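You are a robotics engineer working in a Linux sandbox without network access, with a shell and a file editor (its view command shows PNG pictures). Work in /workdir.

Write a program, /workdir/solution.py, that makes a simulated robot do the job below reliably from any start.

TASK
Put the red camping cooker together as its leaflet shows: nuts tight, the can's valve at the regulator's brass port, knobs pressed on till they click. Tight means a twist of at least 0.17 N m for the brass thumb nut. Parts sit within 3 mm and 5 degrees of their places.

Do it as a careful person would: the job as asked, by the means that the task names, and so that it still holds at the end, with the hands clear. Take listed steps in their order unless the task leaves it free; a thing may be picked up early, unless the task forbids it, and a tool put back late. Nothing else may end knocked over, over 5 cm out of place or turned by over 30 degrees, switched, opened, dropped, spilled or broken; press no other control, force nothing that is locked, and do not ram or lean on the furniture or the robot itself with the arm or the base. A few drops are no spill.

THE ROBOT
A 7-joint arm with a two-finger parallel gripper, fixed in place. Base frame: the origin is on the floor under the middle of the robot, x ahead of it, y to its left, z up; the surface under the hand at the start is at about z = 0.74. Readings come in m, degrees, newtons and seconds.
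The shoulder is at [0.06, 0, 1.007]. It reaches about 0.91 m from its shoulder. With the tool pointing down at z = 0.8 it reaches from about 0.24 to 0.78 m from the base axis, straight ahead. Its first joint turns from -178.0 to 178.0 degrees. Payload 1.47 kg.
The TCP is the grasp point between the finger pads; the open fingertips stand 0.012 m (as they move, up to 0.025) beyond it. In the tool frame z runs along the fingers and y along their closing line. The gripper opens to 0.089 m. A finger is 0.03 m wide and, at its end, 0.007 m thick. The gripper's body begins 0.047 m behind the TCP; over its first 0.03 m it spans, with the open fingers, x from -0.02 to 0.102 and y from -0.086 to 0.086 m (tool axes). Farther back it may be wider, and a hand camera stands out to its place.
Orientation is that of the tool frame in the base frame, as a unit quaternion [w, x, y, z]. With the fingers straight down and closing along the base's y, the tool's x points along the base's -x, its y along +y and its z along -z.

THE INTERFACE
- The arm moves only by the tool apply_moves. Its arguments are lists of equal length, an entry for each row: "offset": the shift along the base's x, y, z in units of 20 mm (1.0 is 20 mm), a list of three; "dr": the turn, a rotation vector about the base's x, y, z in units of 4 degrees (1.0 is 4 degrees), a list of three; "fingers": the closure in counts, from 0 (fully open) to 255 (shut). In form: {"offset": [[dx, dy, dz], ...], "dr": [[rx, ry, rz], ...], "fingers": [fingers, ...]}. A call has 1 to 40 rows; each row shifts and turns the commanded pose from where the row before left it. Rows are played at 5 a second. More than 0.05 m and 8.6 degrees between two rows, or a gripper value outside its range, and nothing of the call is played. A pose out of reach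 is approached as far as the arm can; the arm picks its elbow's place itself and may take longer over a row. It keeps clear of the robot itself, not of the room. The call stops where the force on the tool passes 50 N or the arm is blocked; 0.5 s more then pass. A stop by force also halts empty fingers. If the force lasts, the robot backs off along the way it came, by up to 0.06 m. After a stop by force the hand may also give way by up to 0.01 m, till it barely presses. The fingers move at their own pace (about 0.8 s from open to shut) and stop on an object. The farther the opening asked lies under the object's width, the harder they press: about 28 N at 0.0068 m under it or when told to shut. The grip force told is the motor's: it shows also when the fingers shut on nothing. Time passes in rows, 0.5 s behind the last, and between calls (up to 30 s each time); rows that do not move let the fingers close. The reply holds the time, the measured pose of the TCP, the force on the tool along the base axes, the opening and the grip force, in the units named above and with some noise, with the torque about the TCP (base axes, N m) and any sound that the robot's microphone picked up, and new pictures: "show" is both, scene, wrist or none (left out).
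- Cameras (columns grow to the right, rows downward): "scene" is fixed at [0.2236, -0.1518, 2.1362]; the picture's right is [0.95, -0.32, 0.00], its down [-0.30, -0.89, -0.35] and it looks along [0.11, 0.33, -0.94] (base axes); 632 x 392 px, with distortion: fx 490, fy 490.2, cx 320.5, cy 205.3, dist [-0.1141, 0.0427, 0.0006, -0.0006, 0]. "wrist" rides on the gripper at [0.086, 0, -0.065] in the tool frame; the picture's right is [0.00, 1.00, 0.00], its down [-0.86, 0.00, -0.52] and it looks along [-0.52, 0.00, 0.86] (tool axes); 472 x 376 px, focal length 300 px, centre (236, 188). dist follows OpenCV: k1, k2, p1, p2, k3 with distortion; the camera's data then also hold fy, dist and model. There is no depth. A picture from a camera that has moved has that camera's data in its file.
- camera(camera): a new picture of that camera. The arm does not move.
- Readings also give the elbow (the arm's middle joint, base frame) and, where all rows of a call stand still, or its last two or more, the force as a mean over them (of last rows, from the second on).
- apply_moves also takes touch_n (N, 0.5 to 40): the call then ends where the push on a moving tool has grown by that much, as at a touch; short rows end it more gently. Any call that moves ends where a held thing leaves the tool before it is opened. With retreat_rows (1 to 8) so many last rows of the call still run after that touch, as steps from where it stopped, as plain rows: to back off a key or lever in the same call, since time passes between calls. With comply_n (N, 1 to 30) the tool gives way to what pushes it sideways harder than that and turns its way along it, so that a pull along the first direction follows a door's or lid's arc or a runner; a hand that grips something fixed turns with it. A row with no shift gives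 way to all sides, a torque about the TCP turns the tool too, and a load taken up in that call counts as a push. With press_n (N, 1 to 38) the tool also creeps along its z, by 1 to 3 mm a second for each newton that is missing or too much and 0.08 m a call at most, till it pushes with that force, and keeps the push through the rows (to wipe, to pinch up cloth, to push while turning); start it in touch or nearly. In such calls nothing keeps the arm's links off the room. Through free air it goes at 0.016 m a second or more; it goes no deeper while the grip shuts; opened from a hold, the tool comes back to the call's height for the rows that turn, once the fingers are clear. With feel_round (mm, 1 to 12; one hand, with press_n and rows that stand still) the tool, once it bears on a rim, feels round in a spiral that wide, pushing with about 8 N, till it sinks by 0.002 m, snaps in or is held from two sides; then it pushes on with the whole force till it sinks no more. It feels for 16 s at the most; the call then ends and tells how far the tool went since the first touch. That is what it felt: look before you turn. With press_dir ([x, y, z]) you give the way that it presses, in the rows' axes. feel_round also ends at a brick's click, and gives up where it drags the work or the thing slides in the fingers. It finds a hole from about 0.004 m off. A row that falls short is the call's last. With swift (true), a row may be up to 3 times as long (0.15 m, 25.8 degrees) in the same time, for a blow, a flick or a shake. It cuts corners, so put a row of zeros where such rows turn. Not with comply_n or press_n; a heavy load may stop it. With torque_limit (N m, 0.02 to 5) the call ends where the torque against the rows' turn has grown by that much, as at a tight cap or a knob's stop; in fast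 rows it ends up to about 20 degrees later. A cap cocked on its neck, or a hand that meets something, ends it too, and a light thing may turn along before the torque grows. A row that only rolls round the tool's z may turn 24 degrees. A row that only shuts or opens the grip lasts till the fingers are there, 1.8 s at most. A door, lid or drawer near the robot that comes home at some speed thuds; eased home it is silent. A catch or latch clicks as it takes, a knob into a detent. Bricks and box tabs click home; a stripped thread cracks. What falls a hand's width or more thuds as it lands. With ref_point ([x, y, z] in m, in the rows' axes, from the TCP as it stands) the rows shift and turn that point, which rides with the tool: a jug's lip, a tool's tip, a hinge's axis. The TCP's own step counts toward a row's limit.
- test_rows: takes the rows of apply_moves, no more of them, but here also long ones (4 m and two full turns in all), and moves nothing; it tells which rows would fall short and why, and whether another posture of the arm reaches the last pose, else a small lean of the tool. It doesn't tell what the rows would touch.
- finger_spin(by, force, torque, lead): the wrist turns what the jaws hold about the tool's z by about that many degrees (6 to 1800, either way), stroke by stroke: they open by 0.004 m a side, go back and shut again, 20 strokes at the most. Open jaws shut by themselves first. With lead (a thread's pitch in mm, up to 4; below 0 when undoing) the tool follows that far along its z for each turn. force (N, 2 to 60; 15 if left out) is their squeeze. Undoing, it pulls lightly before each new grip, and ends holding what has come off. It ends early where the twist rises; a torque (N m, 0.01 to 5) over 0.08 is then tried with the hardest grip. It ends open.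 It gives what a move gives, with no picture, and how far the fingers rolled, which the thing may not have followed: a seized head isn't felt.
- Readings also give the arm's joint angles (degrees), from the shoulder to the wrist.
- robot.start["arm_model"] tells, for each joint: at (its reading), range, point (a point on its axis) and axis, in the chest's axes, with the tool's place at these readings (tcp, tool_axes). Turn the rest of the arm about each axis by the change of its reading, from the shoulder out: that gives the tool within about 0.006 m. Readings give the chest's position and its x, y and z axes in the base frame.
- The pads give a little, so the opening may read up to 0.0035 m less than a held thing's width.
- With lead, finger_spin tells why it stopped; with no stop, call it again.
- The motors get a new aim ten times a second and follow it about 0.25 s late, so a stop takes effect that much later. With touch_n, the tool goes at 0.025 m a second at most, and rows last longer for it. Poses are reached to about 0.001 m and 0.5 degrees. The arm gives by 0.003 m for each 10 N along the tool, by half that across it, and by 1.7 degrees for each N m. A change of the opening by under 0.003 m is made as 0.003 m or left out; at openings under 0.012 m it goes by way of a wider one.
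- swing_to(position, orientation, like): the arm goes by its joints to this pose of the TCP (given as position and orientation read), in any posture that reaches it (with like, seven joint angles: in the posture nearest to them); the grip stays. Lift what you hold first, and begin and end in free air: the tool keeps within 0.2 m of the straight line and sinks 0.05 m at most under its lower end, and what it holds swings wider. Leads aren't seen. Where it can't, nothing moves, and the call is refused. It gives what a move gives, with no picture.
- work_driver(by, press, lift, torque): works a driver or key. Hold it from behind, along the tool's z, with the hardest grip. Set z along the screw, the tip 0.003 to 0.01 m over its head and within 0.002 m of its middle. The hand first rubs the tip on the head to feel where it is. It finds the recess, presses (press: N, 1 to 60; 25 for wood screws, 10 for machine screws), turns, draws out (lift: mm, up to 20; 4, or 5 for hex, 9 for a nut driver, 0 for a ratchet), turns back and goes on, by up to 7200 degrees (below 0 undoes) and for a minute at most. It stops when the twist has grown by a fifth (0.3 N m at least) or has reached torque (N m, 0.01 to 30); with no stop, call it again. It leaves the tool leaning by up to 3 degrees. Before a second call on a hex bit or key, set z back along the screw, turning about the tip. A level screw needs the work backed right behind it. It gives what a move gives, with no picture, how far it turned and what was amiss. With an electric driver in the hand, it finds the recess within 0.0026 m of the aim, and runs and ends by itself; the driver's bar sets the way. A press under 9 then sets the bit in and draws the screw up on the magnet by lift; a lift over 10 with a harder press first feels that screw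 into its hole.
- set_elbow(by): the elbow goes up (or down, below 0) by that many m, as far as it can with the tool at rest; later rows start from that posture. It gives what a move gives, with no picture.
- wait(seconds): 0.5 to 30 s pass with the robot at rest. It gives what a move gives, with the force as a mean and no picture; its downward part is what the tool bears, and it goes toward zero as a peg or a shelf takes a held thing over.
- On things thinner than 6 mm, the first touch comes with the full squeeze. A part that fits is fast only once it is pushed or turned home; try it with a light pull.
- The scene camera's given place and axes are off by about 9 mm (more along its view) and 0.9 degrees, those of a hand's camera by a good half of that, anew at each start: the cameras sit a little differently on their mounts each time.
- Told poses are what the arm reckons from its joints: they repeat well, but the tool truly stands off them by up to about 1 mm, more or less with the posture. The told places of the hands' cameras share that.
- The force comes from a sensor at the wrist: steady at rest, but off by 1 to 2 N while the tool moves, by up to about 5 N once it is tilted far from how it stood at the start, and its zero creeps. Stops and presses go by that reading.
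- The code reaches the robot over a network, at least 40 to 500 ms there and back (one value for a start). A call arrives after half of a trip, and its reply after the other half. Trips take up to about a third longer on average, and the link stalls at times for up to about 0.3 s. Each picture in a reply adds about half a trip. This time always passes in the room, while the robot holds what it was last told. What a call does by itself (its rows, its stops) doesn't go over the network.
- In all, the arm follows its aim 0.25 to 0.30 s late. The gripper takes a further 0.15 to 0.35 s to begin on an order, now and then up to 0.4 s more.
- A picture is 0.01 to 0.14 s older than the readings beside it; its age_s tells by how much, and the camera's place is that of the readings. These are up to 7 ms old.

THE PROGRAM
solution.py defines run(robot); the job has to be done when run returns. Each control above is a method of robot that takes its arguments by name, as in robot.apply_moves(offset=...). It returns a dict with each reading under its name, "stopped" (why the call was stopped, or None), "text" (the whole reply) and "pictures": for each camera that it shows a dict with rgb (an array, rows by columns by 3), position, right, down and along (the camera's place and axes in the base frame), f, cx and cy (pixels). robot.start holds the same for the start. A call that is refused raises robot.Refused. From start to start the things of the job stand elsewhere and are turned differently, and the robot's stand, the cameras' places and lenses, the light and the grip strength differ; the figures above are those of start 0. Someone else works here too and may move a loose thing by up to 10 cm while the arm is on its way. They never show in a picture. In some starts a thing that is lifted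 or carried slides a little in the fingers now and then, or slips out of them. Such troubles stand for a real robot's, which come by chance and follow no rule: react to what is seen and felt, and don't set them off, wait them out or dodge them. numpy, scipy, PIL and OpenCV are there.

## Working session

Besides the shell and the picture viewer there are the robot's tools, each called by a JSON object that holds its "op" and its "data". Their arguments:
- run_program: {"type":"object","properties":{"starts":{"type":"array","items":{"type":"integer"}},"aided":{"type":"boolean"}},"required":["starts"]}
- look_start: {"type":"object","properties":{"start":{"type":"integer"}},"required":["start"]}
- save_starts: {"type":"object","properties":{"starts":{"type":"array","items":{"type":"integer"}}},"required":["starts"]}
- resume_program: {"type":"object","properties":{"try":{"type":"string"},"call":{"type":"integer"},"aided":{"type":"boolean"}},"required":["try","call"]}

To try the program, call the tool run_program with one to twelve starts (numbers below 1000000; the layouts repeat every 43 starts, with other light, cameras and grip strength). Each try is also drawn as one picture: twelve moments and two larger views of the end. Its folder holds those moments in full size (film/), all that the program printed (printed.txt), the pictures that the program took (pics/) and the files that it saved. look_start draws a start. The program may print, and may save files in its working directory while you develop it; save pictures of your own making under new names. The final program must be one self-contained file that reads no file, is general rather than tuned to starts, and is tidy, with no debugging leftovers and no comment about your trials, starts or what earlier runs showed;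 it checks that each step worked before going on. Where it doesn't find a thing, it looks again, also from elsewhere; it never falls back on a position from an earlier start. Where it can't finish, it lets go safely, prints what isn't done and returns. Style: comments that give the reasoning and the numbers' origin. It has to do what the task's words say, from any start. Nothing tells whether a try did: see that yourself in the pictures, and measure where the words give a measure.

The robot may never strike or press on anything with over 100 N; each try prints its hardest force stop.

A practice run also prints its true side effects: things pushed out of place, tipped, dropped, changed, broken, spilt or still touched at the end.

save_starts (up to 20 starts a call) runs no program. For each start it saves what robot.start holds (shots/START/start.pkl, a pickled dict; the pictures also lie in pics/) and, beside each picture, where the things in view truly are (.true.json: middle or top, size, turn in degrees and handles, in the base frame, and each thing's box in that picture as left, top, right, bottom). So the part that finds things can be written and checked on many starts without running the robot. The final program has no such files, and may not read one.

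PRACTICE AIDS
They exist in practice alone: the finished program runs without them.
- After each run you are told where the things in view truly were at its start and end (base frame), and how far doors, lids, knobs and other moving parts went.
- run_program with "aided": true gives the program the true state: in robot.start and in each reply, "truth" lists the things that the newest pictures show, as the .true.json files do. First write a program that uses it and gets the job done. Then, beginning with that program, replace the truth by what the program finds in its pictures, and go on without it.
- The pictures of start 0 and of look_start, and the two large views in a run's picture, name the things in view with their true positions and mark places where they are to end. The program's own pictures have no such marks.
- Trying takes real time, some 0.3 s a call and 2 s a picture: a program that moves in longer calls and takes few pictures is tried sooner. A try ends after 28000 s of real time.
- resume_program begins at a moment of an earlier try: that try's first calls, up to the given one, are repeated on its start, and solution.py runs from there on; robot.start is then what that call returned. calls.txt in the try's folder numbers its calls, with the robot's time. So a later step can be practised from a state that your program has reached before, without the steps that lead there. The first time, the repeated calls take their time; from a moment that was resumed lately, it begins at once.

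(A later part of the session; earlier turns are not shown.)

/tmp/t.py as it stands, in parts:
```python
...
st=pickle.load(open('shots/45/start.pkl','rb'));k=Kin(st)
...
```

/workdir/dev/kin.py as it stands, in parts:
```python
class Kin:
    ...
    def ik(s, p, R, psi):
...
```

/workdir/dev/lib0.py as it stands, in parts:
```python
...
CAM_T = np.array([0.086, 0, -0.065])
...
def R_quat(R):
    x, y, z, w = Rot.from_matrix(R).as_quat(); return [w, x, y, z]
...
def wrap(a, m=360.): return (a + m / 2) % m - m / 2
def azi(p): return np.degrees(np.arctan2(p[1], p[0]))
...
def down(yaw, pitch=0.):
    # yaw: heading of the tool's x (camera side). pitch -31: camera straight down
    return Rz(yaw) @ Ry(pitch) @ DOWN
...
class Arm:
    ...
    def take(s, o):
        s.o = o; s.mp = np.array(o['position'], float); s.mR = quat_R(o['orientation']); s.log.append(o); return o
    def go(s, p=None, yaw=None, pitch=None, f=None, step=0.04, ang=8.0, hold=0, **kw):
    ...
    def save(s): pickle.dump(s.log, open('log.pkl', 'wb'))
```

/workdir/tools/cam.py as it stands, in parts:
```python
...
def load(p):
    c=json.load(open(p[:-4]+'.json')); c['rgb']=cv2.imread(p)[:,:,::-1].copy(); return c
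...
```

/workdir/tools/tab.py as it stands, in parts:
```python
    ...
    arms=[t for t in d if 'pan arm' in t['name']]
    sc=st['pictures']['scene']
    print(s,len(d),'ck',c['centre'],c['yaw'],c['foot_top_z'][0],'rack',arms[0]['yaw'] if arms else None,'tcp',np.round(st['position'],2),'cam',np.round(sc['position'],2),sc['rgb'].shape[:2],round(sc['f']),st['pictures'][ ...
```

```bash
cd /workdir
cat > dev/e2.py <<'E'
def run(robot):
    a = Arm(robot); k = Kin(robot.start)
    def swing(p,yaw,pitch=0):
        p=np.array(p,float);psi=wrap(yaw-azi(p));q,e=k.ik(p,down(yaw,pitch),psi)
        if e>1e-3 or q[3]<48 or q[3]>176: print('skip',np.round(q)); return None
        o=a.take(robot.swing_to(position=list(p),orientation=R_quat(down(yaw,pitch)),like=list(q)))
        a.p,a.R,a.yaw,a.pitch=p,down(yaw,pitch),azi(p)+psi,pitch
        return o
    def see(name, t, views):
        for d,y,pit in views:
            R = down(y, pit); along = R @ np.array([-0.5167, 0, 0.8562])
            p = np.asarray(t) - along * d - R @ CAM_T
            if a.p[2]<0.93: a.go([a.p[0],a.p[1],0.93])
            if not swing([p[0],p[1],max(p[2],0.93)],y,pit): continue
            o=a.go(p,hold=2,show='wrist'); o['tag']=name
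    c=[0.514,-0.08,0.81]
    see('cooker',c,[(0.33,0,-31),(0.33,90,-31),(0.33,-90,-31),(0.3,90,0),(0.3,0,0),(0.3,-90,0),(0.3,150,0),(0.25,-150,0),(0.3,150,25)])
    see('well',[0.53,-0.035,0.81],[(0.19,-90,-31),(0.19,-90,0),(0.19,0,0),(0.19,140,0)])
    see('bay',[0.53,-0.18,0.81],[(0.2,0,-31),(0.2,0,-10),(0.2,90,-15),(0.2,-90,-15)])
    see('panel',[0.42,-0.14,0.815],[(0.16,0,-31),(0.17,90,10),(0.17,135,20)])
    see('panel',[0.42,0.0,0.815],[(0.16,0,-31),(0.17,90,10)])
    see('burner',[0.499,0.151,0.775],[(0.16,0,-31),(0.17,90,10),(0.2,90,30),(0.17,0,0)])
    see('flame',[0.62,0.151,0.75],[(0.16,0,-31),(0.17,90,10),(0.2,110,40)])
    see('guard',[0.575,0.29,0.755],[(0.17,0,-31),(0.18,90,10),(0.2,120,30)])
    see('plate',[0.35,0.24,0.745],[(0.2,90,-31),(0.2,90,0),(0.22,90,25),(0.2,0,0)])
    see('socket',[0.405,0.295,0.745],[(0.14,45,-31),(0.15,135,0),(0.15,45,0),(0.17,135,30)])
    see('top',[0.296,0.028,0.75],[(0.16,0,-31),(0.17,90,10),(0.2,90,40)])
    see('nut',[0.322,-0.084,0.75],[(0.14,0,-31),(0.15,90,10),(0.17,90,30)])
    see('rack',[0.364,-0.307,0.775],[(0.19,0,-31),(0.19,0,0),(0.19,-90,0)])
    see('arm',[0.427,-0.307,0.775],[(0.17,0,20)])
    see('reg',[0.301,-0.396,0.77],[(0.16,-21,-31),(0.17,-21,15),(0.17,-111,15),(0.19,-21,30)])
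    see('knobs',[0.39,-0.44,0.75],[(0.16,-21,-31),(0.18,-21,20)])
    see('can',[0.563,-0.454,0.77],[(0.19,-11,-31),(0.19,-101,0),(0.19,79,10),(0.22,110,0),(0.2,169,10)])
    see('cover',[0.618,-0.3,0.75],[(0.21,-6,-31),(0.21,-96,20),(0.21,-96,40)])
    a.save()
E
cat dev/lib0.py dev/kin.py dev/e2.py > solution.py
```

```text
(no output)
```

{"op": "run_program", "data": {"starts": [45], "aided": true}}

```text
start 45: the program ran to its end; ended at 319 s after 168 calls; force stops 1, the hardest at 51 N; side effects: none; picture: runs/008_start45/film.png
truly, at the start (base frame, m): red camping cooker middle [0.514, -0.08, 0.784], turned -92.0 degrees; burner body middle [0.499, 0.151, 0.767], turned -80.0 degrees; brass flame ring middle [0.62, 0.151, 0.749], turned -116.0 degrees; black burner top middle [0.296, 0.028, 0.748], turned -81.0 degrees; steel drip plate middle [0.35, 0.24, 0.748], turned -93.0 degrees; wind guard ring middle [0.575, 0.29, 0.754], turned 119.0 degrees; black pan arm middle [0.301, -0.308, 0.774], turned -90.0 degrees; black pan arm middle [0.343, -0.308, 0.774], turned -90.0 degrees; black pan arm middle [0.385, -0.307, 0.774], turned -90.0 degrees; black pan arm middle [0.427, -0.307, 0.774], turned -90.0 degrees; gas regulator middle [0.301, -0.396, 0.767], turned -111.0 degrees; slim butane can middle [0.563, -0.454, 0.771], turned -101.0 degrees; red bay cover middle [0.618, -0.3, 0.753], turned -96.0 degrees; brass thumb nut middle [0.322, -0.084, 0.751], turned 5.0 degrees; brass thumb nut middle [0.306, -0.135, 0.751], turned 73.0 degrees; black gas knob middle [0.417, -0.407, 0.75], turned -88.0 degrees
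truly, at the end (base frame, m): red camping cooker middle [0.514, -0.08, 0.784], turned -92.0 degrees; burner body middle [0.499, 0.151, 0.767], turned -80.0 degrees; brass flame ring middle [0.62, 0.151, 0.749], turned -116.0 degrees; black burner top middle [0.296, 0.028, 0.748], turned -81.0 degrees; steel drip plate middle [0.35, 0.24, 0.748], turned -93.0 degrees; wind guard ring middle [0.658, 0.246, 0.754], turned 118.0 degrees; black pan arm middle [0.343, -0.308, 0.774], turned -90.0 degrees; gas regulator middle [0.301, -0.396, 0.767], turned -111.0 degrees; slim butane can middle [0.563, -0.454, 0.771], turned -101.0 degrees; red bay cover middle [0.618, -0.3, 0.753], turned -96.0 degrees; brass thumb nut middle [0.322, -0.084, 0.751], turned 5.0 degrees; black gas knob middle [0.417, -0.407, 0.75], turned -88.0 degrees; orange spark button middle [0.365, -0.423, 0.748], turned -105.0 degrees; blue lock knob middle [0.384, -0.471, 0.752], turned -133.0 degrees; cartridge rest middle [0.572, -0.455, 0.746], turned -101.0 degrees; pan arm holder middle [0.364, -0.31, 0.752], turned -90.0 degrees
skip [ -0. -53.   0. 176.   0.  26.  -0.]
skip [  21. -121.    0.  188.  -11.   84.   19.]
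skip [-36. -88.   0. 184.  20.  60. -42.]
stopped stopped in row 3: the force on the tool passed its limit at 51 N (the readings are from after the stop); the commanded pose is now the measured one
skip [-40.  64.   0.  25.  17. 102.  58.]
skip [-47.  56.   0.  45.  29. 103.  50.]
```

```bash
cd /workdir; cat > tools/lg.py <<'E'
import pickle,cv2,numpy as np
def views(run):
    L=pickle.load(open(f'{run}/log.pkl','rb')); return [(o.get('tag',''),o) for o in L if 'wrist' in o.get('pictures',{})]
def grid(ims,out,cols,labels=None):
    h=max(i.shape[0] for i in ims);w=max(i.shape[1] for i in ims)
    rows=(len(ims)+cols-1)//cols
    S=np.zeros((rows*h,cols*w,3),np.uint8)
    for k,i in enumerate(ims):
        i=np.ascontiguousarray(i)
        if labels: cv2.putText(i,str(labels[k]),(3,14),0,0.5,(0,0,255),1)
        S[k//cols*h:k//cols*h+i.shape[0],k%cols*w:k%cols*w+i.shape[1]]=i
    cv2.imwrite(out,S[:,:,::-1])
def zoom(im,s,box=None):
    if box: im=im[box[1]:box[3],box[0]:box[2]]
    return cv2.resize(im,None,fx=s,fy=s,interpolation=cv2.INTER_CUBIC)
E
python3 - <<'E'
import sys;sys.path.insert(0,'tools')
from lg import *
V=views('runs/008_start45')
print([(i,t) for i,(t,o) in enumerate(V)])
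def g(idx,s,box,out,cols): grid([zoom(V[i][1]['pictures']['wrist']['rgb'],s,box) for i in idx],out,cols,[f'{i} {V[i][0]}' for i in idx])
g([i for i,(t,o) in enumerate(V) if t in('plate','socket')][:8],1.4,(66,50,406,310),'v/a.png',3)
g([i for i,(t,o) in enumerate(V) if t in('top','nut','reg','knobs')],2.4,(156,120,316,250),'v/b.png',4)
g([i for i,(t,o) in enumerate(V) if t in('rack','arm','can','cover')],1.3,(86,50,386,310),'v/c.png',4)
E
```

```text
[(0, ''), (1, 'cooker'), (2, 'cooker'), (3, 'cooker'), (4, 'cooker'), (5, 'cooker'), (6, 'cooker'), (7, 'cooker'), (8, 'cooker'), (9, 'cooker'), (10, 'well'), (11, 'well'), (12, 'well'), (13, 'well'), (14, 'bay'), (15, 'bay'), (16, 'bay'), (17, 'bay'), (18, 'panel'), (19, 'panel'), (20, 'panel'), (21, 'panel'), (22, 'burner'), (23, 'burner'), (24, 'burner'), (25, 'burner'), (26, 'flame'), (27, 'flame'), (28, 'flame'), (29, 'guard'), (30, 'guard'), (31, 'guard'), (32, 'plate'), (33, 'plate'), (34, 'plate'), (35, 'plate'), (36, 'socket'), (37, 'socket'), (38, 'socket'), (39, 'socket'), (40, 'top'), (41, 'top'), (42, 'nut'), (43, 'nut'), (44, 'rack'), (45, 'rack'), (46, 'rack'), (47, 'arm'), (48, 'reg'), (49, 'reg'), (50, 'reg'), (51, 'reg'), (52, 'knobs'), (53, 'knobs'), (54, 'can'), (55, 'can'), (56, 'can'), (57, 'can'), (58, 'can'), (59, 'cover')]
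```

View /workdir/v/a.png

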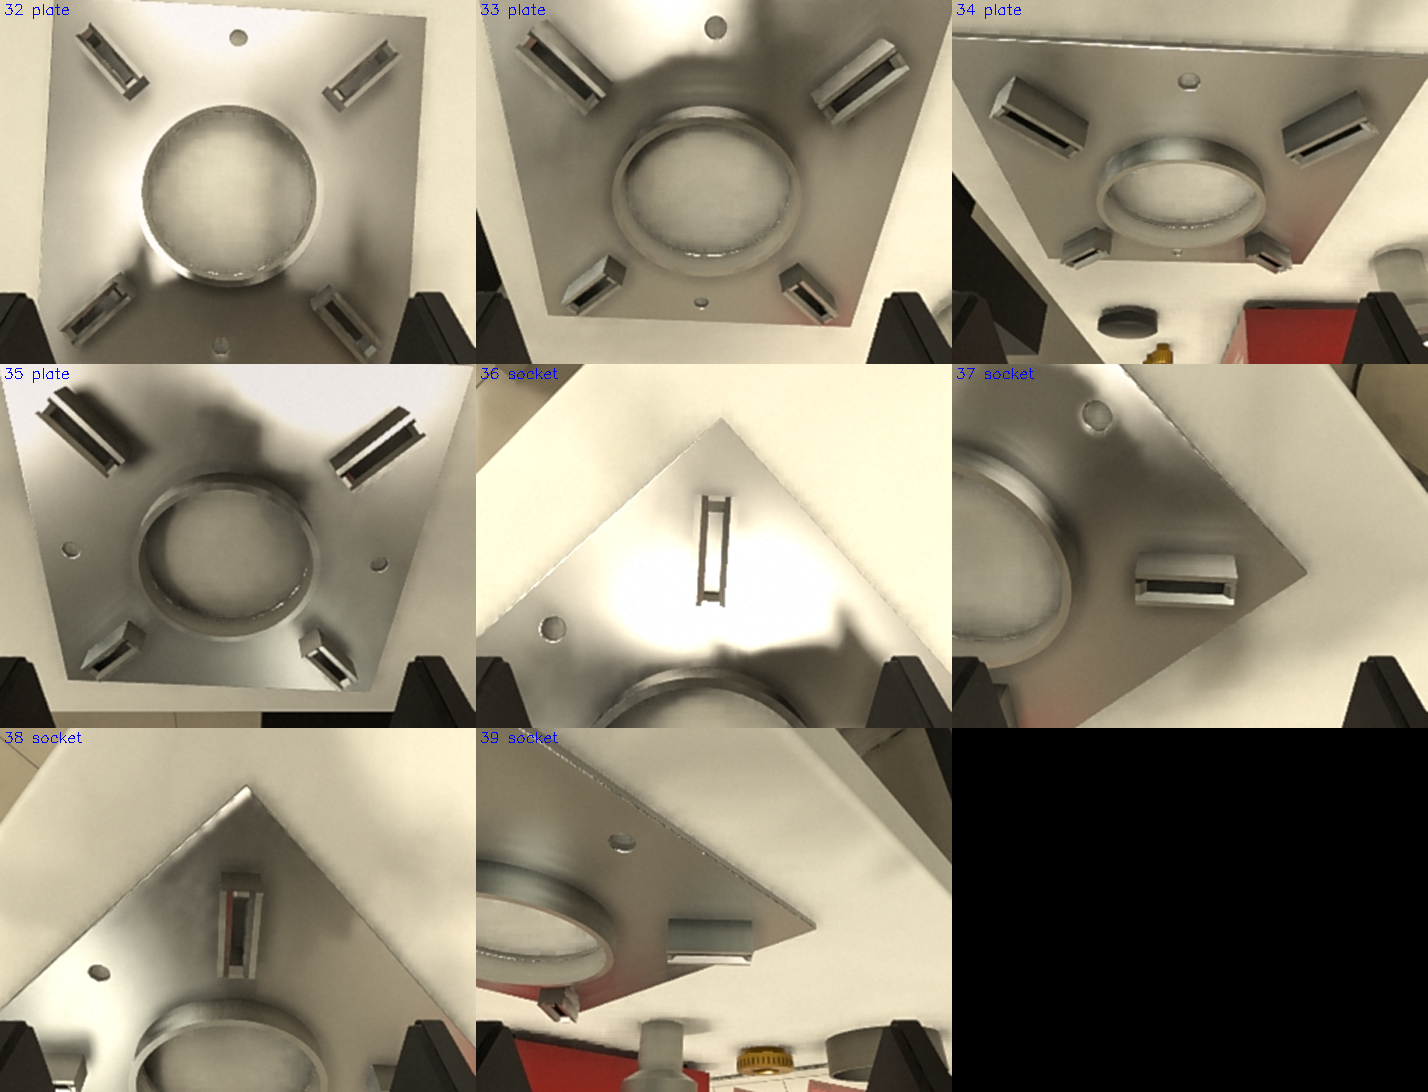

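View /workdir/v/b.png

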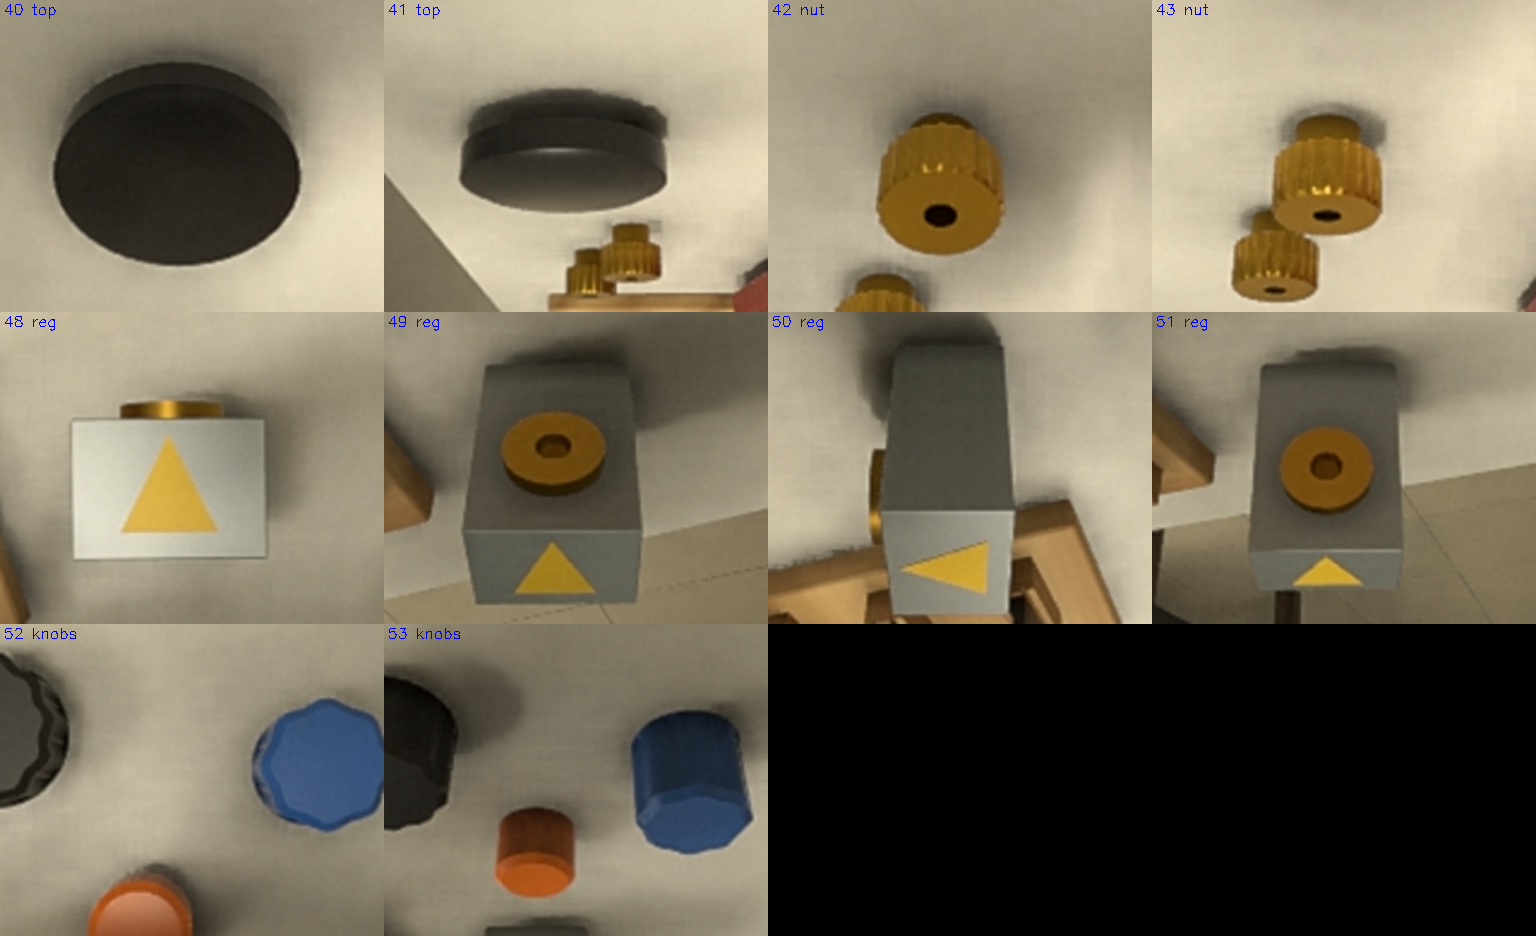

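View /workdir/v/c.png

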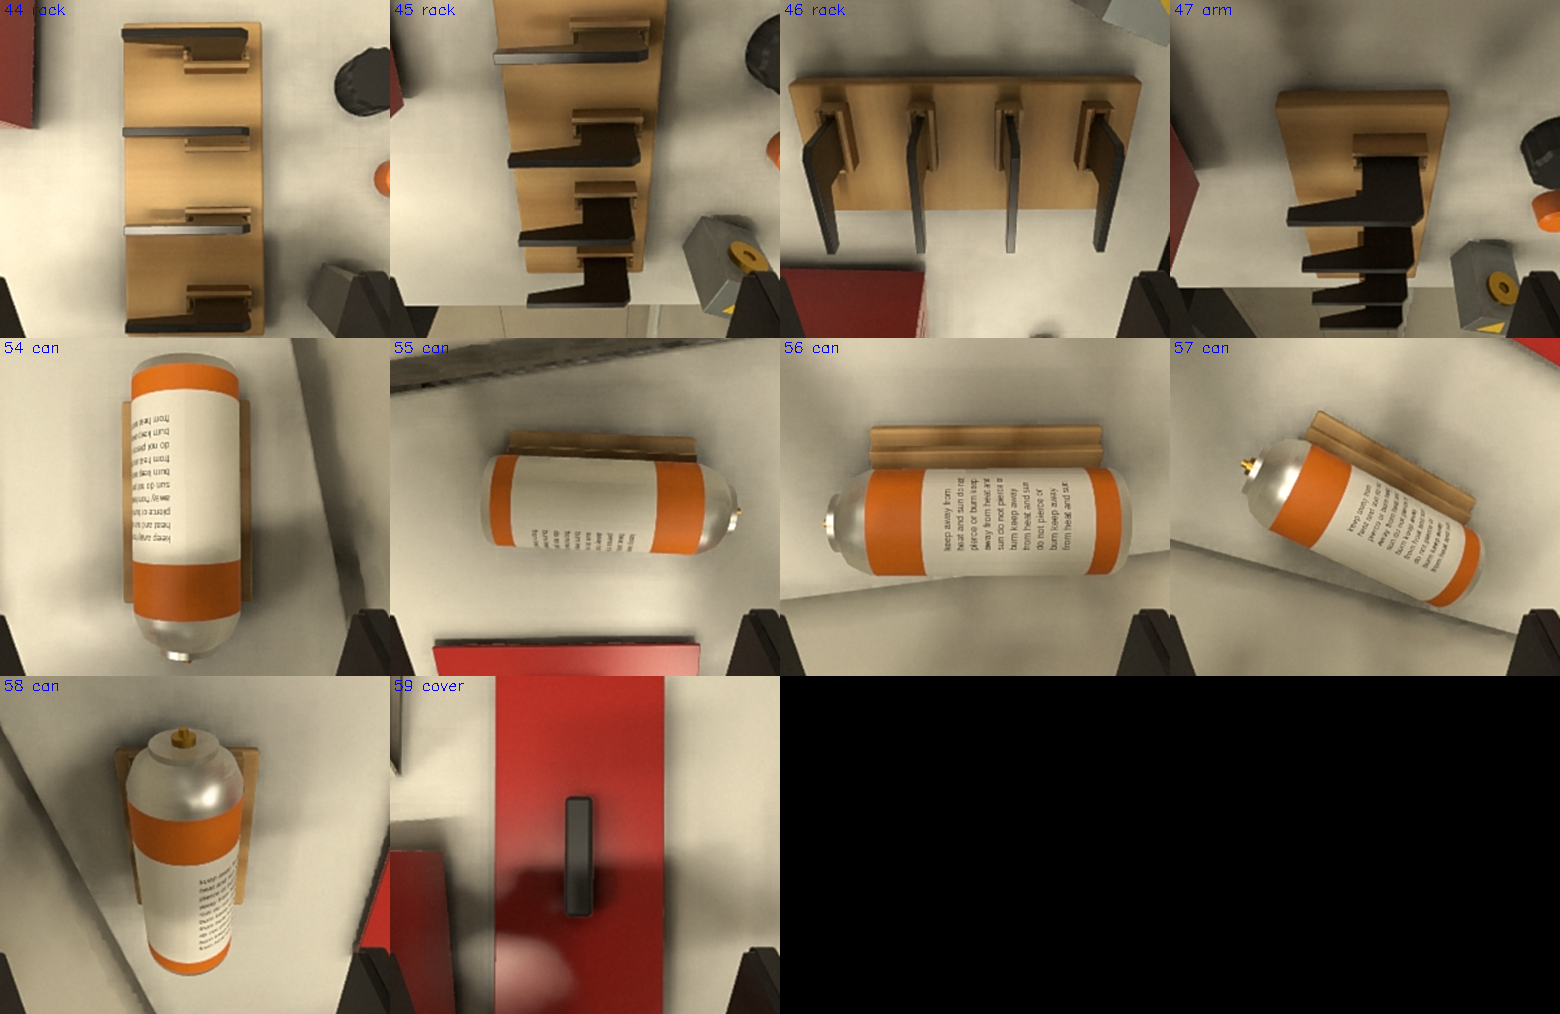

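```bash
cd /workdir; python3 - <<'E'
import pickle
L=pickle.load(open('runs/008_start45/log.pkl','rb'))
last=None
for i,o in enumerate(L):
    if o['stopped']: print(i,o['t'],o['position'],o['orientation'],o['wrist_force'],o['joint angles'],o.get('tag'))
    g=[t['centre'] for t in o['truth'] if 'guard' in t['name']]
    if g and g!=last: print(i,o['t'],g,o['position'],o.get('tag'));last=g
E
```

```text
0 0.0 [[0.575, 0.29, 0.754]] [0.2797, -0.3421, 1.1036] None
77 155.4 [[0.631, 0.26, 0.754]] [0.535, 0.2895, 0.8244] guard
78 156.9 [[0.658, 0.246, 0.754]] [0.5342, 0.2903, 0.93] None
155 288.9 [0.5801, -0.4554, 0.9024] [-0.053, -0.649, 0.756, -0.069] [2.0, 1.8, 2.1] [-35.6, 43.2, -5.3, 67.7, -4.2, 62.5, 61.1] can
```

```bash
cd /workdir
python3 - <<'E'
import sys;sys.path.insert(0,'tools')
from lg import *
def proj(c,P):
    d=P-c['position'];x=d@c['right']/(d@c['along']);y=d@c['down']/(d@c['along'])
    k1,k2,p1,p2,k3=c['dist'];r=x*x+y*y;s=1+k1*r+k2*r*r
    return c['cx']+c['f']*(x*s+2*p1*x*y+p2*(r+2*x*x)),c['cy']+c['fy']*(y*s+p1*(r+2*y*y)+2*p2*x*y)
ims=[];lab=[]
for s in list(range(0,43))[:30]:
    c=pickle.load(open(f'shots/{s}/start.pkl','rb'))['pictures']['scene']
    X,Y=np.meshgrid(np.arange(1.15,-0.15,-.005),np.arange(1.05,-0.65,-.005),indexing='ij')
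    u,v=proj(c,np.stack([X,Y,X*0+.74],-1))
    im=cv2.remap(c['rgb'],u.astype('f'),v.astype('f'),1)
    cv2.circle(im,(210,230),3,(0,255,0),-1);cv2.circle(im,(210,230),150,(0,255,0),1)
    ims.append(im);lab.append(s)
grid(ims,'v/a.png',5,lab)
E
```

```text
(no output)
```

View /workdir/v/a.png

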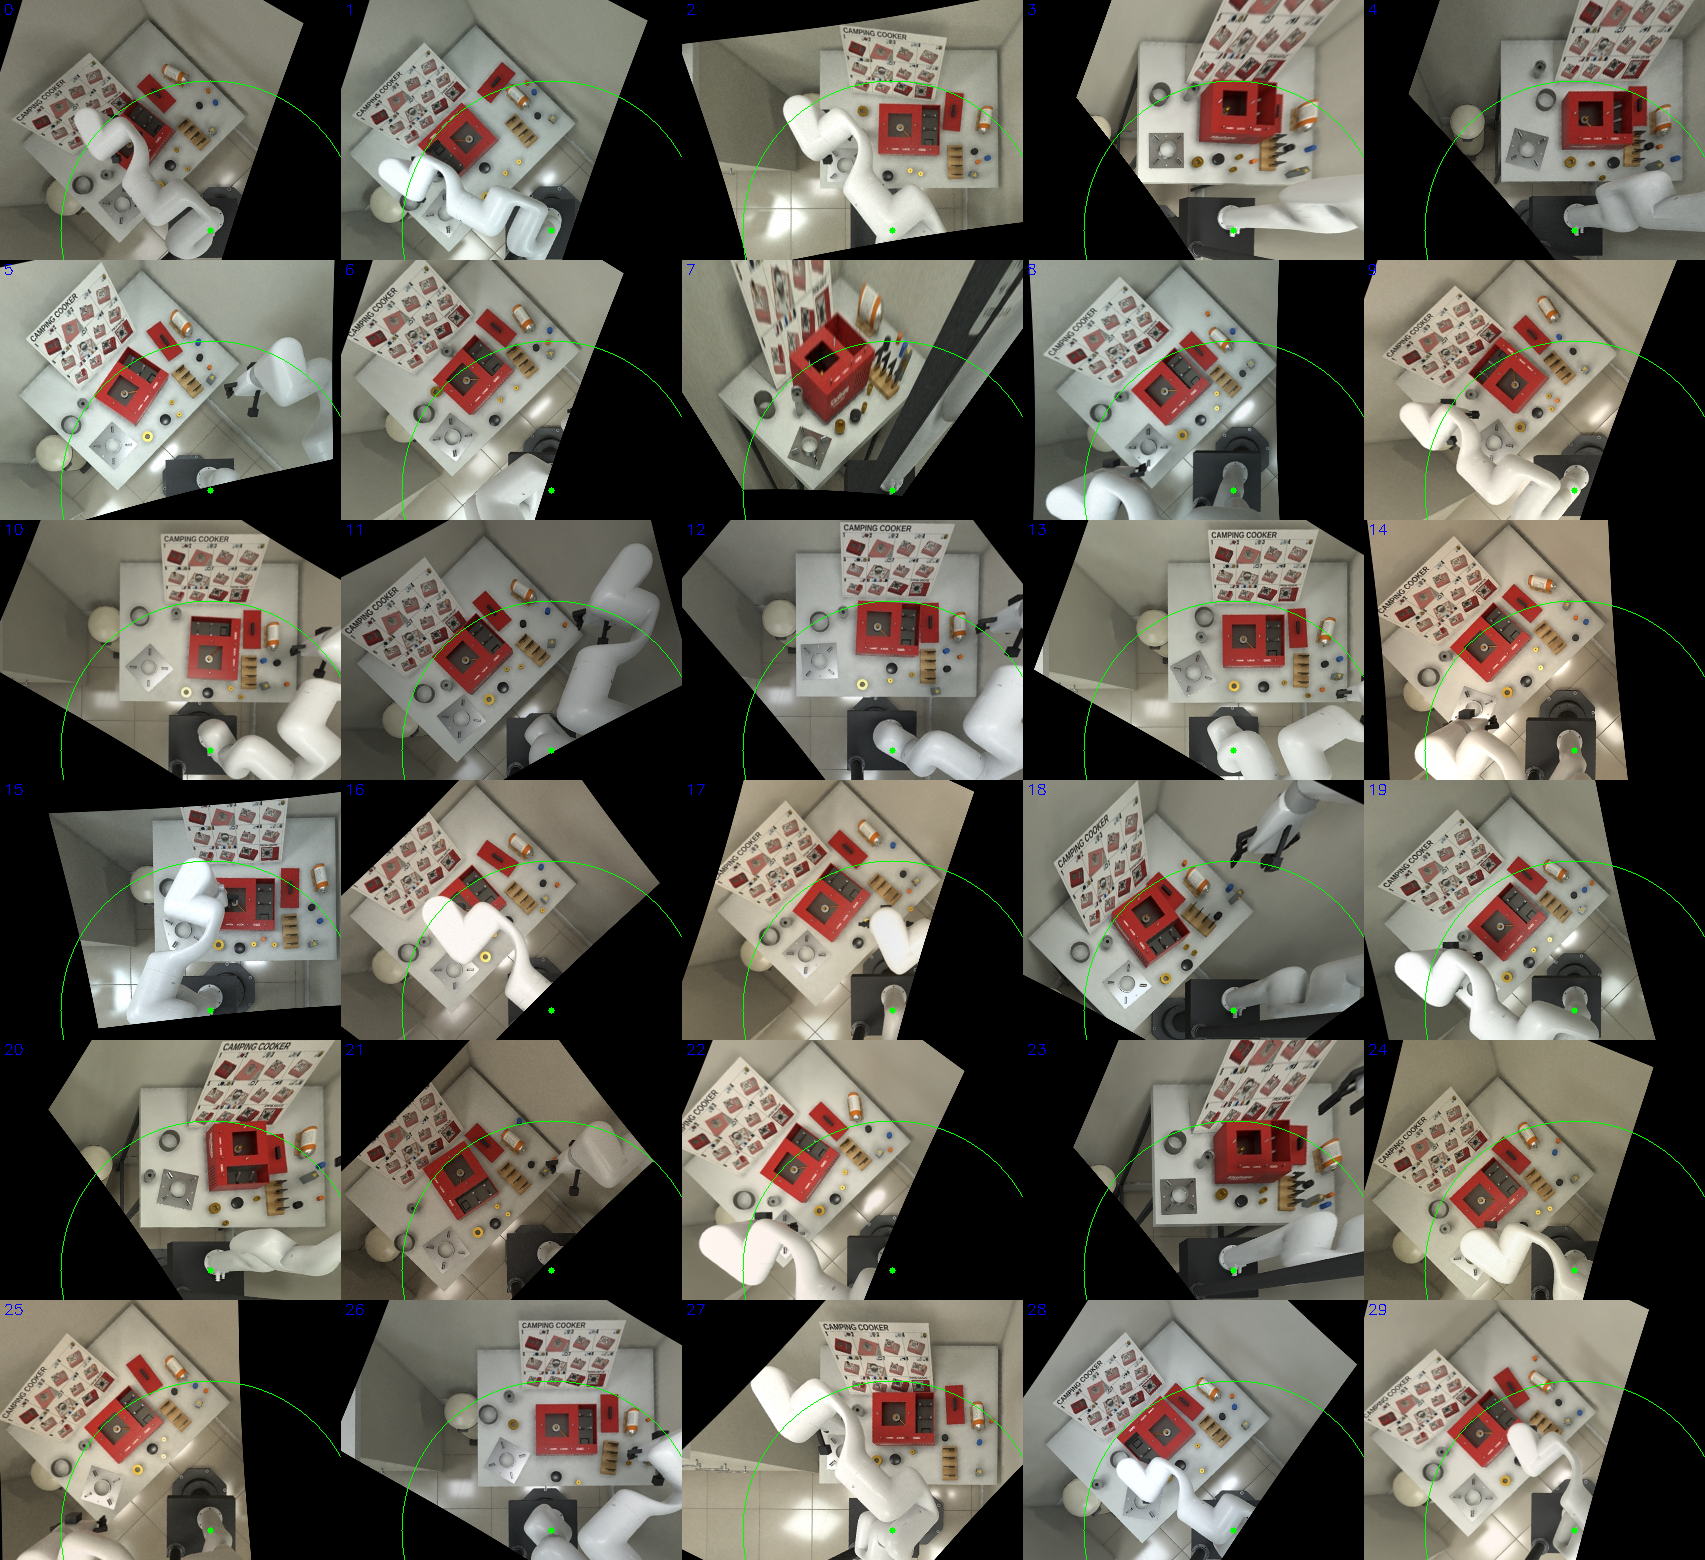

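```bash
cd /workdir
cat > dev/p1_geom.py <<'E'
import numpy as np
import cv2
from scipy.spatial.transform import Rotation


# ---------------------------------------------------------------- geometry

def turn(axis, degrees):
    """4x4 rotation about 'x', 'y' or 'z'."""
    c, s = np.cos(np.radians(degrees)), np.sin(np.radians(degrees))
    i, j = {"x": (1, 2), "y": (2, 0), "z": (0, 1)}[axis]
    m = np.eye(4)
    m[i, i], m[i, j], m[j, i], m[j, j] = c, -s, s, c
    return m


def shift(x, y=None, z=None):
    m = np.eye(4)
    m[:3, 3] = x if y is None else (x, y, z)
    return m


def upright(x, y, z, yaw=0.0):
    return shift(x, y, z) @ turn("z", yaw)


def screw(six):
    """Pose from a shift (mm) and a rotation vector (degrees)."""
    m = shift(six[:3])
    m[:3, :3] = cv2.Rodrigues(np.radians(np.asarray(six[3:], float)))[0]
    return m


def unscrew(pose):
    return np.r_[pose[:3, 3], Rotation.from_matrix(pose[:3, :3]).as_rotvec(degrees=True)]


def inverse(pose):
    m = np.eye(4)
    m[:3, :3] = pose[:3, :3].T
    m[:3, 3] = -pose[:3, :3].T @ pose[:3, 3]
    return m


def carry(pose, points):
    return np.asarray(points, float) @ pose[:3, :3].T + pose[:3, 3]


def wrap(degrees, period=360.0):
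    return (degrees + period / 2) % period - period / 2


def heading(vector):
    return float(np.degrees(np.arctan2(vector[1], vector[0])))
E
cat > tools/meas.py <<'E'
import sys;sys.path.insert(0,'tools')
from lg import *
exec(open('dev/p1_geom.py').read())
class V:
    def __init__(s,o,tag=''):
        p=o['pictures']['wrist'];s.tag=tag;s.o=o;s.rgb=p['rgb'];s.f=p['f'];s.c=np.array([p['cx'],p['cy']])
        s.told=np.eye(4);s.told[:3,:3]=Rotation.from_matrix(np.array([p['right'],p['down'],p['along']]).T).as_matrix();s.told[:3,3]=np.array(p['position'])*1000
        s.img=cv2.GaussianBlur(s.rgb.astype('f'),(0,0),0.6); s.T=s.told
    def proj(s,P,T=None):
        q=carry(inverse(s.T if T is None else T),P);return s.c+s.f*q[...,:2]/q[...,2:]
def load(run): return [V(o,t) for t,o in views(run)]
def rect(v,pose,z,xr,yr,res):
    X,Y=np.meshgrid(np.arange(xr[0],xr[1],res),np.arange(yr[1],yr[0],-res))
    uv=v.proj(carry(pose,np.stack([X,Y,X*0+z],-1))).astype('f')
    im=cv2.remap(v.rgb,uv[...,0],uv[...,1],cv2.INTER_CUBIC)
    return im
def ticks(im,xr,yr,res,step):
    for x in np.arange(np.ceil(xr[0]/step)*step,xr[1],step):
        u=int((x-xr[0])/res);cv2.line(im,(u,im.shape[0]-1),(u,im.shape[0]-8),(0,0,255));cv2.putText(im,f'{x:g}',(u-10,im.shape[0]-10),0,.35,(0,0,255))
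    for y in np.arange(np.ceil(yr[0]/step)*step,yr[1],step):
        u=int((yr[1]-y)/res);cv2.line(im,(0,u),(8,u),(0,0,255));cv2.putText(im,f'{y:g}',(10,u+4),0,.35,(0,0,255))
    return im
E
python3 - <<'E'
exec(open('tools/meas.py').read())
Vs=load('runs/008_start45')
C=upright(514,-80,740,-92)
grid([ticks(rect(Vs[i],C,74,(-160,160),(-130,130),.4),(-160,160),(-130,130),.4,20) for i in (1,2)],'v/a.png',2)
E
```

```text
(no output)
```

View /workdir/v/a.png

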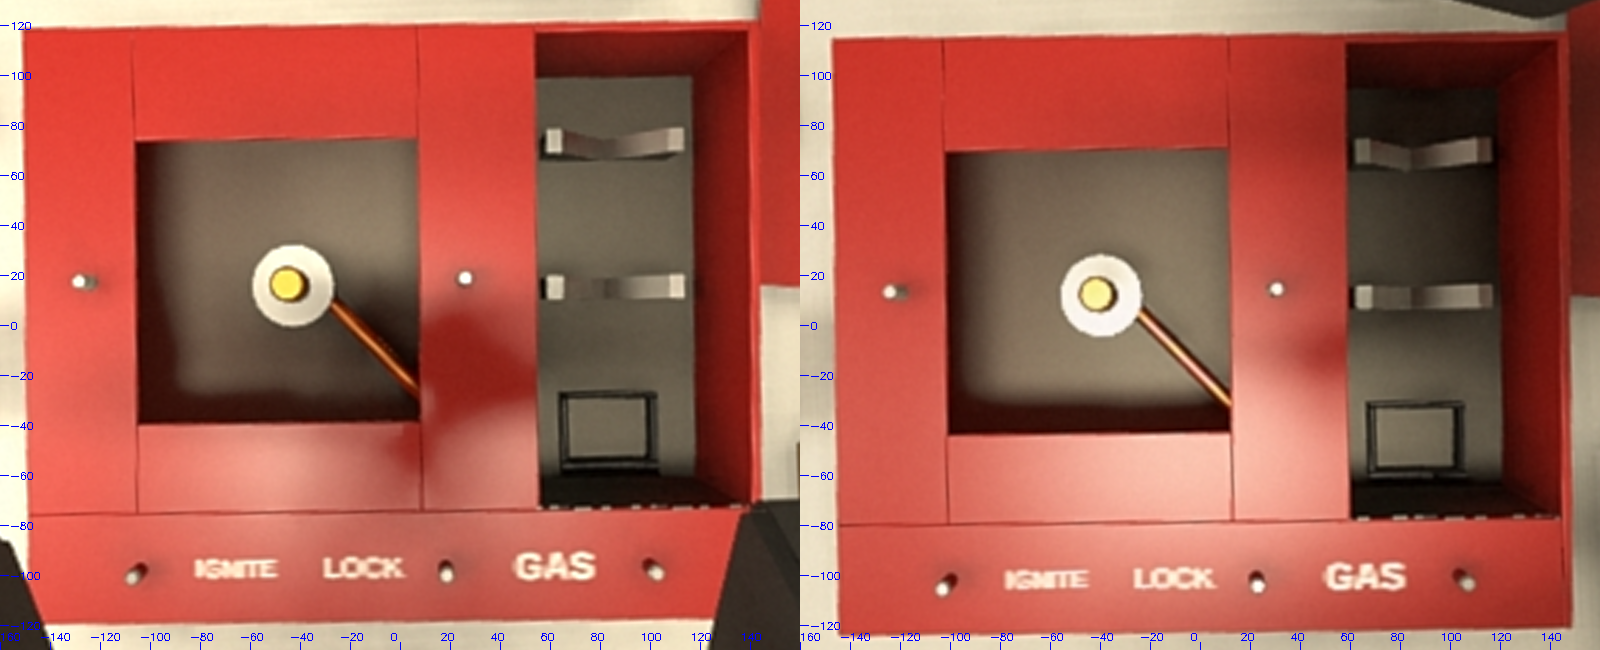

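```bash
cd /workdir; cat > dev/p2_shape.py <<'E'


class Shape:
    """A thing in its own frame: solids that hide, and edges that pictures show."""

    def __init__(self, spacing=2.0):
        self.spacing = spacing
        self.solids = []        # (frame, low corner, high corner, radius or None, +1 or -1 for a hole)
        self.barrels = []       # (frame, radius, z0, z1): their outline depends on the eye
        self.points = np.zeros((0, 3))
        self.tangents = np.zeros((0, 3))

    def add(self, points, tangents, frame):
        self.points = np.vstack([self.points, carry(frame, points)])
        self.tangents = np.vstack([self.tangents, tangents @ frame[:3, :3].T])

    def line(self, a, b, frame=np.eye(4)):
        a, b = np.array(a, float), np.array(b, float)
        length = np.linalg.norm(b - a)
        n = max(1, round(length / self.spacing))
        self.add(a + np.outer((np.arange(n) + 0.5) / n, b - a), np.tile((b - a) / length, (n, 1)), frame)

    def loop(self, corners, frame=np.eye(4)):
        for a, b in zip(corners, corners[1:] + corners[:1]):
            self.line(a, b, frame)

    def rectangle(self, x0, x1, y0, y1, z, frame=np.eye(4)):
        self.loop([(x0, y0, z), (x1, y0, z), (x1, y1, z), (x0, y1, z)], frame)

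    def circle(self, r, z, frame=np.eye(4)):
        a = np.linspace(0, 2 * np.pi, max(12, round(2 * np.pi * r / self.spacing)), endpoint=False)
        self.add(np.c_[r * np.cos(a), r * np.sin(a), 0 * a + z], np.c_[-np.sin(a), np.cos(a), 0 * a], frame)

    def block(self, x0, x1, y0, y1, z0, z1, frame=np.eye(4), sign=1, edges="top foot side"):
        self.solids.append((frame, np.array([x0, y0, z0], float), np.array([x1, y1, z1], float), None, sign))
        for name, z in (("foot", z0), ("top", z1)):
            if name in edges:
                self.rectangle(x0, x1, y0, y1, z, frame)
        if "side" in edges:
            for x, y in ((x0, y0), (x1, y0), (x1, y1), (x0, y1)):
                self.line((x, y, z0), (x, y, z1), frame)

    def drum(self, r, z0, z1, frame=np.eye(4), sign=1, edges="top foot side"):
        self.solids.append((frame, np.array([-r, -r, z0], float), np.array([r, r, z1], float), r, sign))
        for name, z in (("foot", z0), ("top", z1)):
            if name in edges:
                self.circle(r, z, frame)
        if "side" in edges:
            self.barrels.append((frame, r, z0, z1))

    def hides(self, points, eye):
        """Which of the points have more than a graze of material between them and the eye."""
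        material = np.zeros(len(points))
        for frame, low, high, r, sign in self.solids:
            back = inverse(frame)
            p = carry(back, points)
            d = carry(back, eye) - p
            length = np.linalg.norm(d, axis=1)
            d = d / length[:, None] + 1e-9
            a, b = (low - p) / d, (high - p) / d
            enter = np.maximum(np.minimum(a, b).max(1), 0)
            leave = np.minimum(np.maximum(a, b).min(1), length)
            if r is not None:
                dd, pd = (d[:, :2] ** 2).sum(1), (p[:, :2] * d[:, :2]).sum(1)
                root = np.sqrt(np.maximum(pd ** 2 - dd * ((p[:, :2] ** 2).sum(1) - r * r), 0))
                enter, leave = np.maximum(enter, (-pd - root) / dd), np.minimum(leave, (-pd + root) / dd)
            material += sign * np.maximum(leave - enter, 0)
        return material > 0.5

    def edges(self, eye):
        """Points and tangents of the edges and outlines that an eye at this place sees."""
        outline = Shape(self.spacing)
        for frame, r, z0, z1 in self.barrels:
            e = carry(inverse(frame), eye)
            if np.hypot(e[0], e[1]) > 1.2 * r:
                for side in (-1, 1):
                    a = np.arctan2(e[1], e[0]) + side * np.arccos(r / np.hypot(e[0], e[1]))
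                    outline.line((r * np.cos(a), r * np.sin(a), z0), (r * np.cos(a), r * np.sin(a), z1), frame)
        points = np.vstack([self.points, outline.points])
        tangents = np.vstack([self.tangents, outline.tangents])
        seen = ~self.hides(points, eye)
        return points[seen], tangents[seen]
E
cat >> tools/meas.py <<'E'
exec(open('dev/p2_shape.py').read())
def samp(img,uv):
    uv=uv.astype('f');return cv2.remap(img,uv[...,0],uv[...,1],cv2.INTER_CUBIC,borderMode=cv2.BORDER_REPLICATE)
def fingermask(v):
    m=np.zeros((376,472),np.uint8)
    cv2.fillPoly(m,[np.array([[0,345],[62,252],[92,252],[114,315],[75,376],[0,376]]),np.array([[472,345],[395,252],[355,252],[336,315],[380,376],[472,376]])],1)
    m[:4]=1;m[-4:]=1;m[:,:4]=1;m[:,-4:]=1
    return m
def okuv(v,uv):
    m=fingermask(v);u=np.clip(uv[...,0].round().astype(int),0,471);w=np.clip(uv[...,1].round().astype(int),0,375);return m[w,u]==0
def peaks(v,uv,n,w):
    t=np.arange(-w-1,w+1.01,.5)
    pr=samp(v.img,uv[:,None]+n[:,None]*t[None,:,None])
    g=np.linalg.norm(pr[:,2:]-pr[:,:-2],axis=2);t=t[1:-1]
    ispk=(g[:,1:-1]>=g[:,:-2])&(g[:,1:-1]>g[:,2:])
    sc=np.sqrt(g[:,1:-1])*ispk*np.exp(-.5*(t[1:-1]/(w*.7))**2);k=sc.argmax(1)+1;i=np.arange(len(uv))
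    a,b,c=g[i,k-1],g[i,k],g[i,k+1]
    off=t[k]+.25*(a-c)/np.minimum(a-2*b+c,-1e-6)
    return off,(b*b/(b*b+100))*(sc.max(1)>0)
def bundle(Vs,build,x0,sig,ws=(6,4,3,2,1.5,1.5,1.5),verbose=True):
    """build(x,k)->(list of (P,T) in world for view k given eye), mount"""
    x=np.array(x0,float);sig=np.array(sig,float);free=np.where(sig>0)[0]
    for w in ws:
        H=np.diag(1/sig[free]**2);g=(np.array(x0)-x)[free]/sig[free]**2;st=[]
        outs=[build(x)]+[build(x+np.eye(len(x))[j]*1e-3) for j in free]
        for k,v in enumerate(Vs):
            def pr(o,vis=None):
                sh,pose,cam=o;T=cam(v,k);eye=carry(inverse(pose),T[:3,3])
                hid=sh.hides;sh.hides=lambda p,e:np.zeros(len(p),bool);P,Tn=sh.edges(eye);sh.hides=hid
                if vis is None: vis=~hid(P,eye)
                if len(vis)!=len(P): return None,None,None
                return v.proj(carry(pose,P[vis]),T),v.proj(carry(pose,P[vis]+.1*Tn[vis]),T),vis
            uv,u2,vis=pr(outs[0]);d=u2-uv;d/=np.linalg.norm(d,axis=1)[:,None];n=np.c_[-d[:,1],d[:,0]]
            ok=okuv(v,uv)
            if ok.sum()<5: continue
            off,wt=peaks(v,uv[ok],n[ok],w);wt=wt/(1+(off/(w/4))**2)
            J=[]
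            for o in outs[1:]:
                u=pr(o,vis)[0];J.append(((u-uv)*n).sum(1)[ok]/1e-3 if u is not None else off*0)
            J=np.array(J).T
            H+=J.T@(J*wt[:,None]);g+=J.T@(wt*off);st.append(np.sqrt((wt*off**2).sum()/wt.sum()))
        x[free]+=np.linalg.solve(H,g)
    if verbose: print('rms',np.round(st,2))
    return x
def overlay(v,sh,pose,s=2,box=None,T=None):
    T=v.T if T is None else T
    P,_=sh.edges(carry(inverse(pose),T[:3,3]));uv=v.proj(carry(pose,P),T)
    if box=='auto':
        c=(uv.min(0)+uv.max(0))/2;h=(uv.max(0)-uv.min(0)).max()/2+8;s=s/(2*h);box=[c[0]-h,c[1]-h,c[0]+h,c[1]+h]
    if box is None: box=[0,0,472,376]
    M=np.array([[s,0,-box[0]*s],[0,s,-box[1]*s]],float)
    im=cv2.warpAffine(v.rgb,M,(int((box[2]-box[0])*s),int((box[3]-box[1])*s)),flags=cv2.INTER_CUBIC)
    for u in (uv-box[:2])*s:
        if abs(u).max()<1e4: cv2.circle(im,(int(u[0]*16),int(u[1]*16)),14,(0,255,255),-1,cv2.LINE_AA,4)
    return im
E
cat > /tmp/m1.py <<'E'
exec(open('tools/meas.py').read())
Vs=load('runs/008_start45')
names='mx my mz rx ry rz x y yaw top wx0 wx1 wy0 wy1 bx0 bx1 by0 by1 hx hy f cx cy'.split()
x0=[0,0,0,0,0,0,514,-80,-91.5,74,-101,11,-39,73,58,142.5,-77,115.5,145,118,299.5,0,0]
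def build(x):
    s=Shape(6.1);top=x[9]
    s.block(-x[18],x[18],-x[19],x[19],6,top,edges='top');s.block(*x[10:14],6,top,sign=-1,edges='top');s.block(*x[14:18],6,top,sign=-1,edges='')
    s.line((x[14],x[16],top),(x[14],x[17],top));s.line((x[14],x[16],top),(x[15],x[16],top))
    def cam(v,k): v.f=x[20];v.c=np.array([236+x[21],188+x[22]]);return v.told@screw(x[:6])
    return s,upright(x[6],x[7],740,x[8]),cam
S=Vs[1:22]
sig=[9]*3+[1]*3+[3,3,2,3]+[0]*13
x=bundle(S,build,x0,sig,ws=(14,12,10,8,6,4))
sig=[9]*3+[1]*3+[3,3,2,3]+[3]*10+[0,0,0]
x=bundle(S,build,x,sig,ws=(4,3,2,2,1.5,1.5,1.5));print(dict(zip(names,np.round(x,2).tolist())))
sig[-3]=5
x=bundle(S,build,x,sig,ws=(2,1.5,1.5,1.5));print(dict(zip(names,np.round(x,2).tolist())))
sig[-2:]=5,5
x=bundle(S,build,x,sig,ws=(2,1.5,1.5,1.5));print(dict(zip(names,np.round(x,2).tolist())))
E
python3 /tmp/m1.py
```

```text
rms [0.44 0.42 0.43 0.44 0.57 0.46 0.5  0.44 0.46 0.52 0.42 0.54 0.55 0.61
 0.54 0.9  0.76 0.59 0.65 0.72 0.72]
rms [0.2  0.19 0.21 0.24 0.27 0.2  0.25 0.26 0.3  0.26 0.23 0.39 0.29 0.29
 0.26 0.39 0.27 0.32 0.27 0.36 0.47]
{'mx': 4.54, 'my': -1.49, 'mz': 3.37, 'rx': -0.25, 'ry': -0.09, 'rz': 0.12, 'x': 514.86, 'y': -80.89, 'yaw': -91.59, 'top': 75.97, 'wx0': -100.97, 'wx1': 10.92, 'wy0': -38.98, 'wy1': 72.87, 'bx0': 56.9, 'bx1': 142.5, 'by0': -74.03, 'by1': 115.5, 'hx': 144.77, 'hy': 117.69, 'f': 299.5, 'cx': 0.0, 'cy': 0.0}
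rms [0.2  0.19 0.21 0.24 0.26 0.19 0.25 0.26 0.29 0.25 0.24 0.39 0.29 0.3
 0.24 0.38 0.26 0.32 0.26 0.35 0.46]
{'mx': 4.55, 'my': -1.45, 'mz': 3.6, 'rx': -0.24, 'ry': -0.09, 'rz': 0.12, 'x': 514.86, 'y': -80.89, 'yaw': -91.59, 'top': 76.03, 'wx0': -101.01, 'wx1': 10.92, 'wy0': -39.01, 'wy1': 72.88, 'bx0': 56.89, 'bx1': 142.5, 'by0': -74.04, 'by1': 115.5, 'hx': 144.81, 'hy': 117.71, 'f': 299.07, 'cx': 0.0, 'cy': 0.0}
rms [0.19 0.18 0.21 0.24 0.25 0.19 0.25 0.25 0.29 0.26 0.24 0.4  0.29 0.29
 0.25 0.39 0.26 0.3  0.27 0.34 0.45]
{'mx': 4.52, 'my': -1.46, 'mz': 3.63, 'rx': -0.2, 'ry': -0.15, 'rz': 0.13, 'x': 514.88, 'y': -80.9, 'yaw': -91.6, 'top': 76.05, 'wx0': -101.02, 'wx1': 10.91, 'wy0': -39.03, 'wy1': 72.86, 'bx0': 56.88, 'bx1': 142.5, 'by0': -74.05, 'by1': 115.5, 'hx': 144.81, 'hy': 117.72, 'f': 299.02, 'cx': -0.41, 'cy': -0.28}
```

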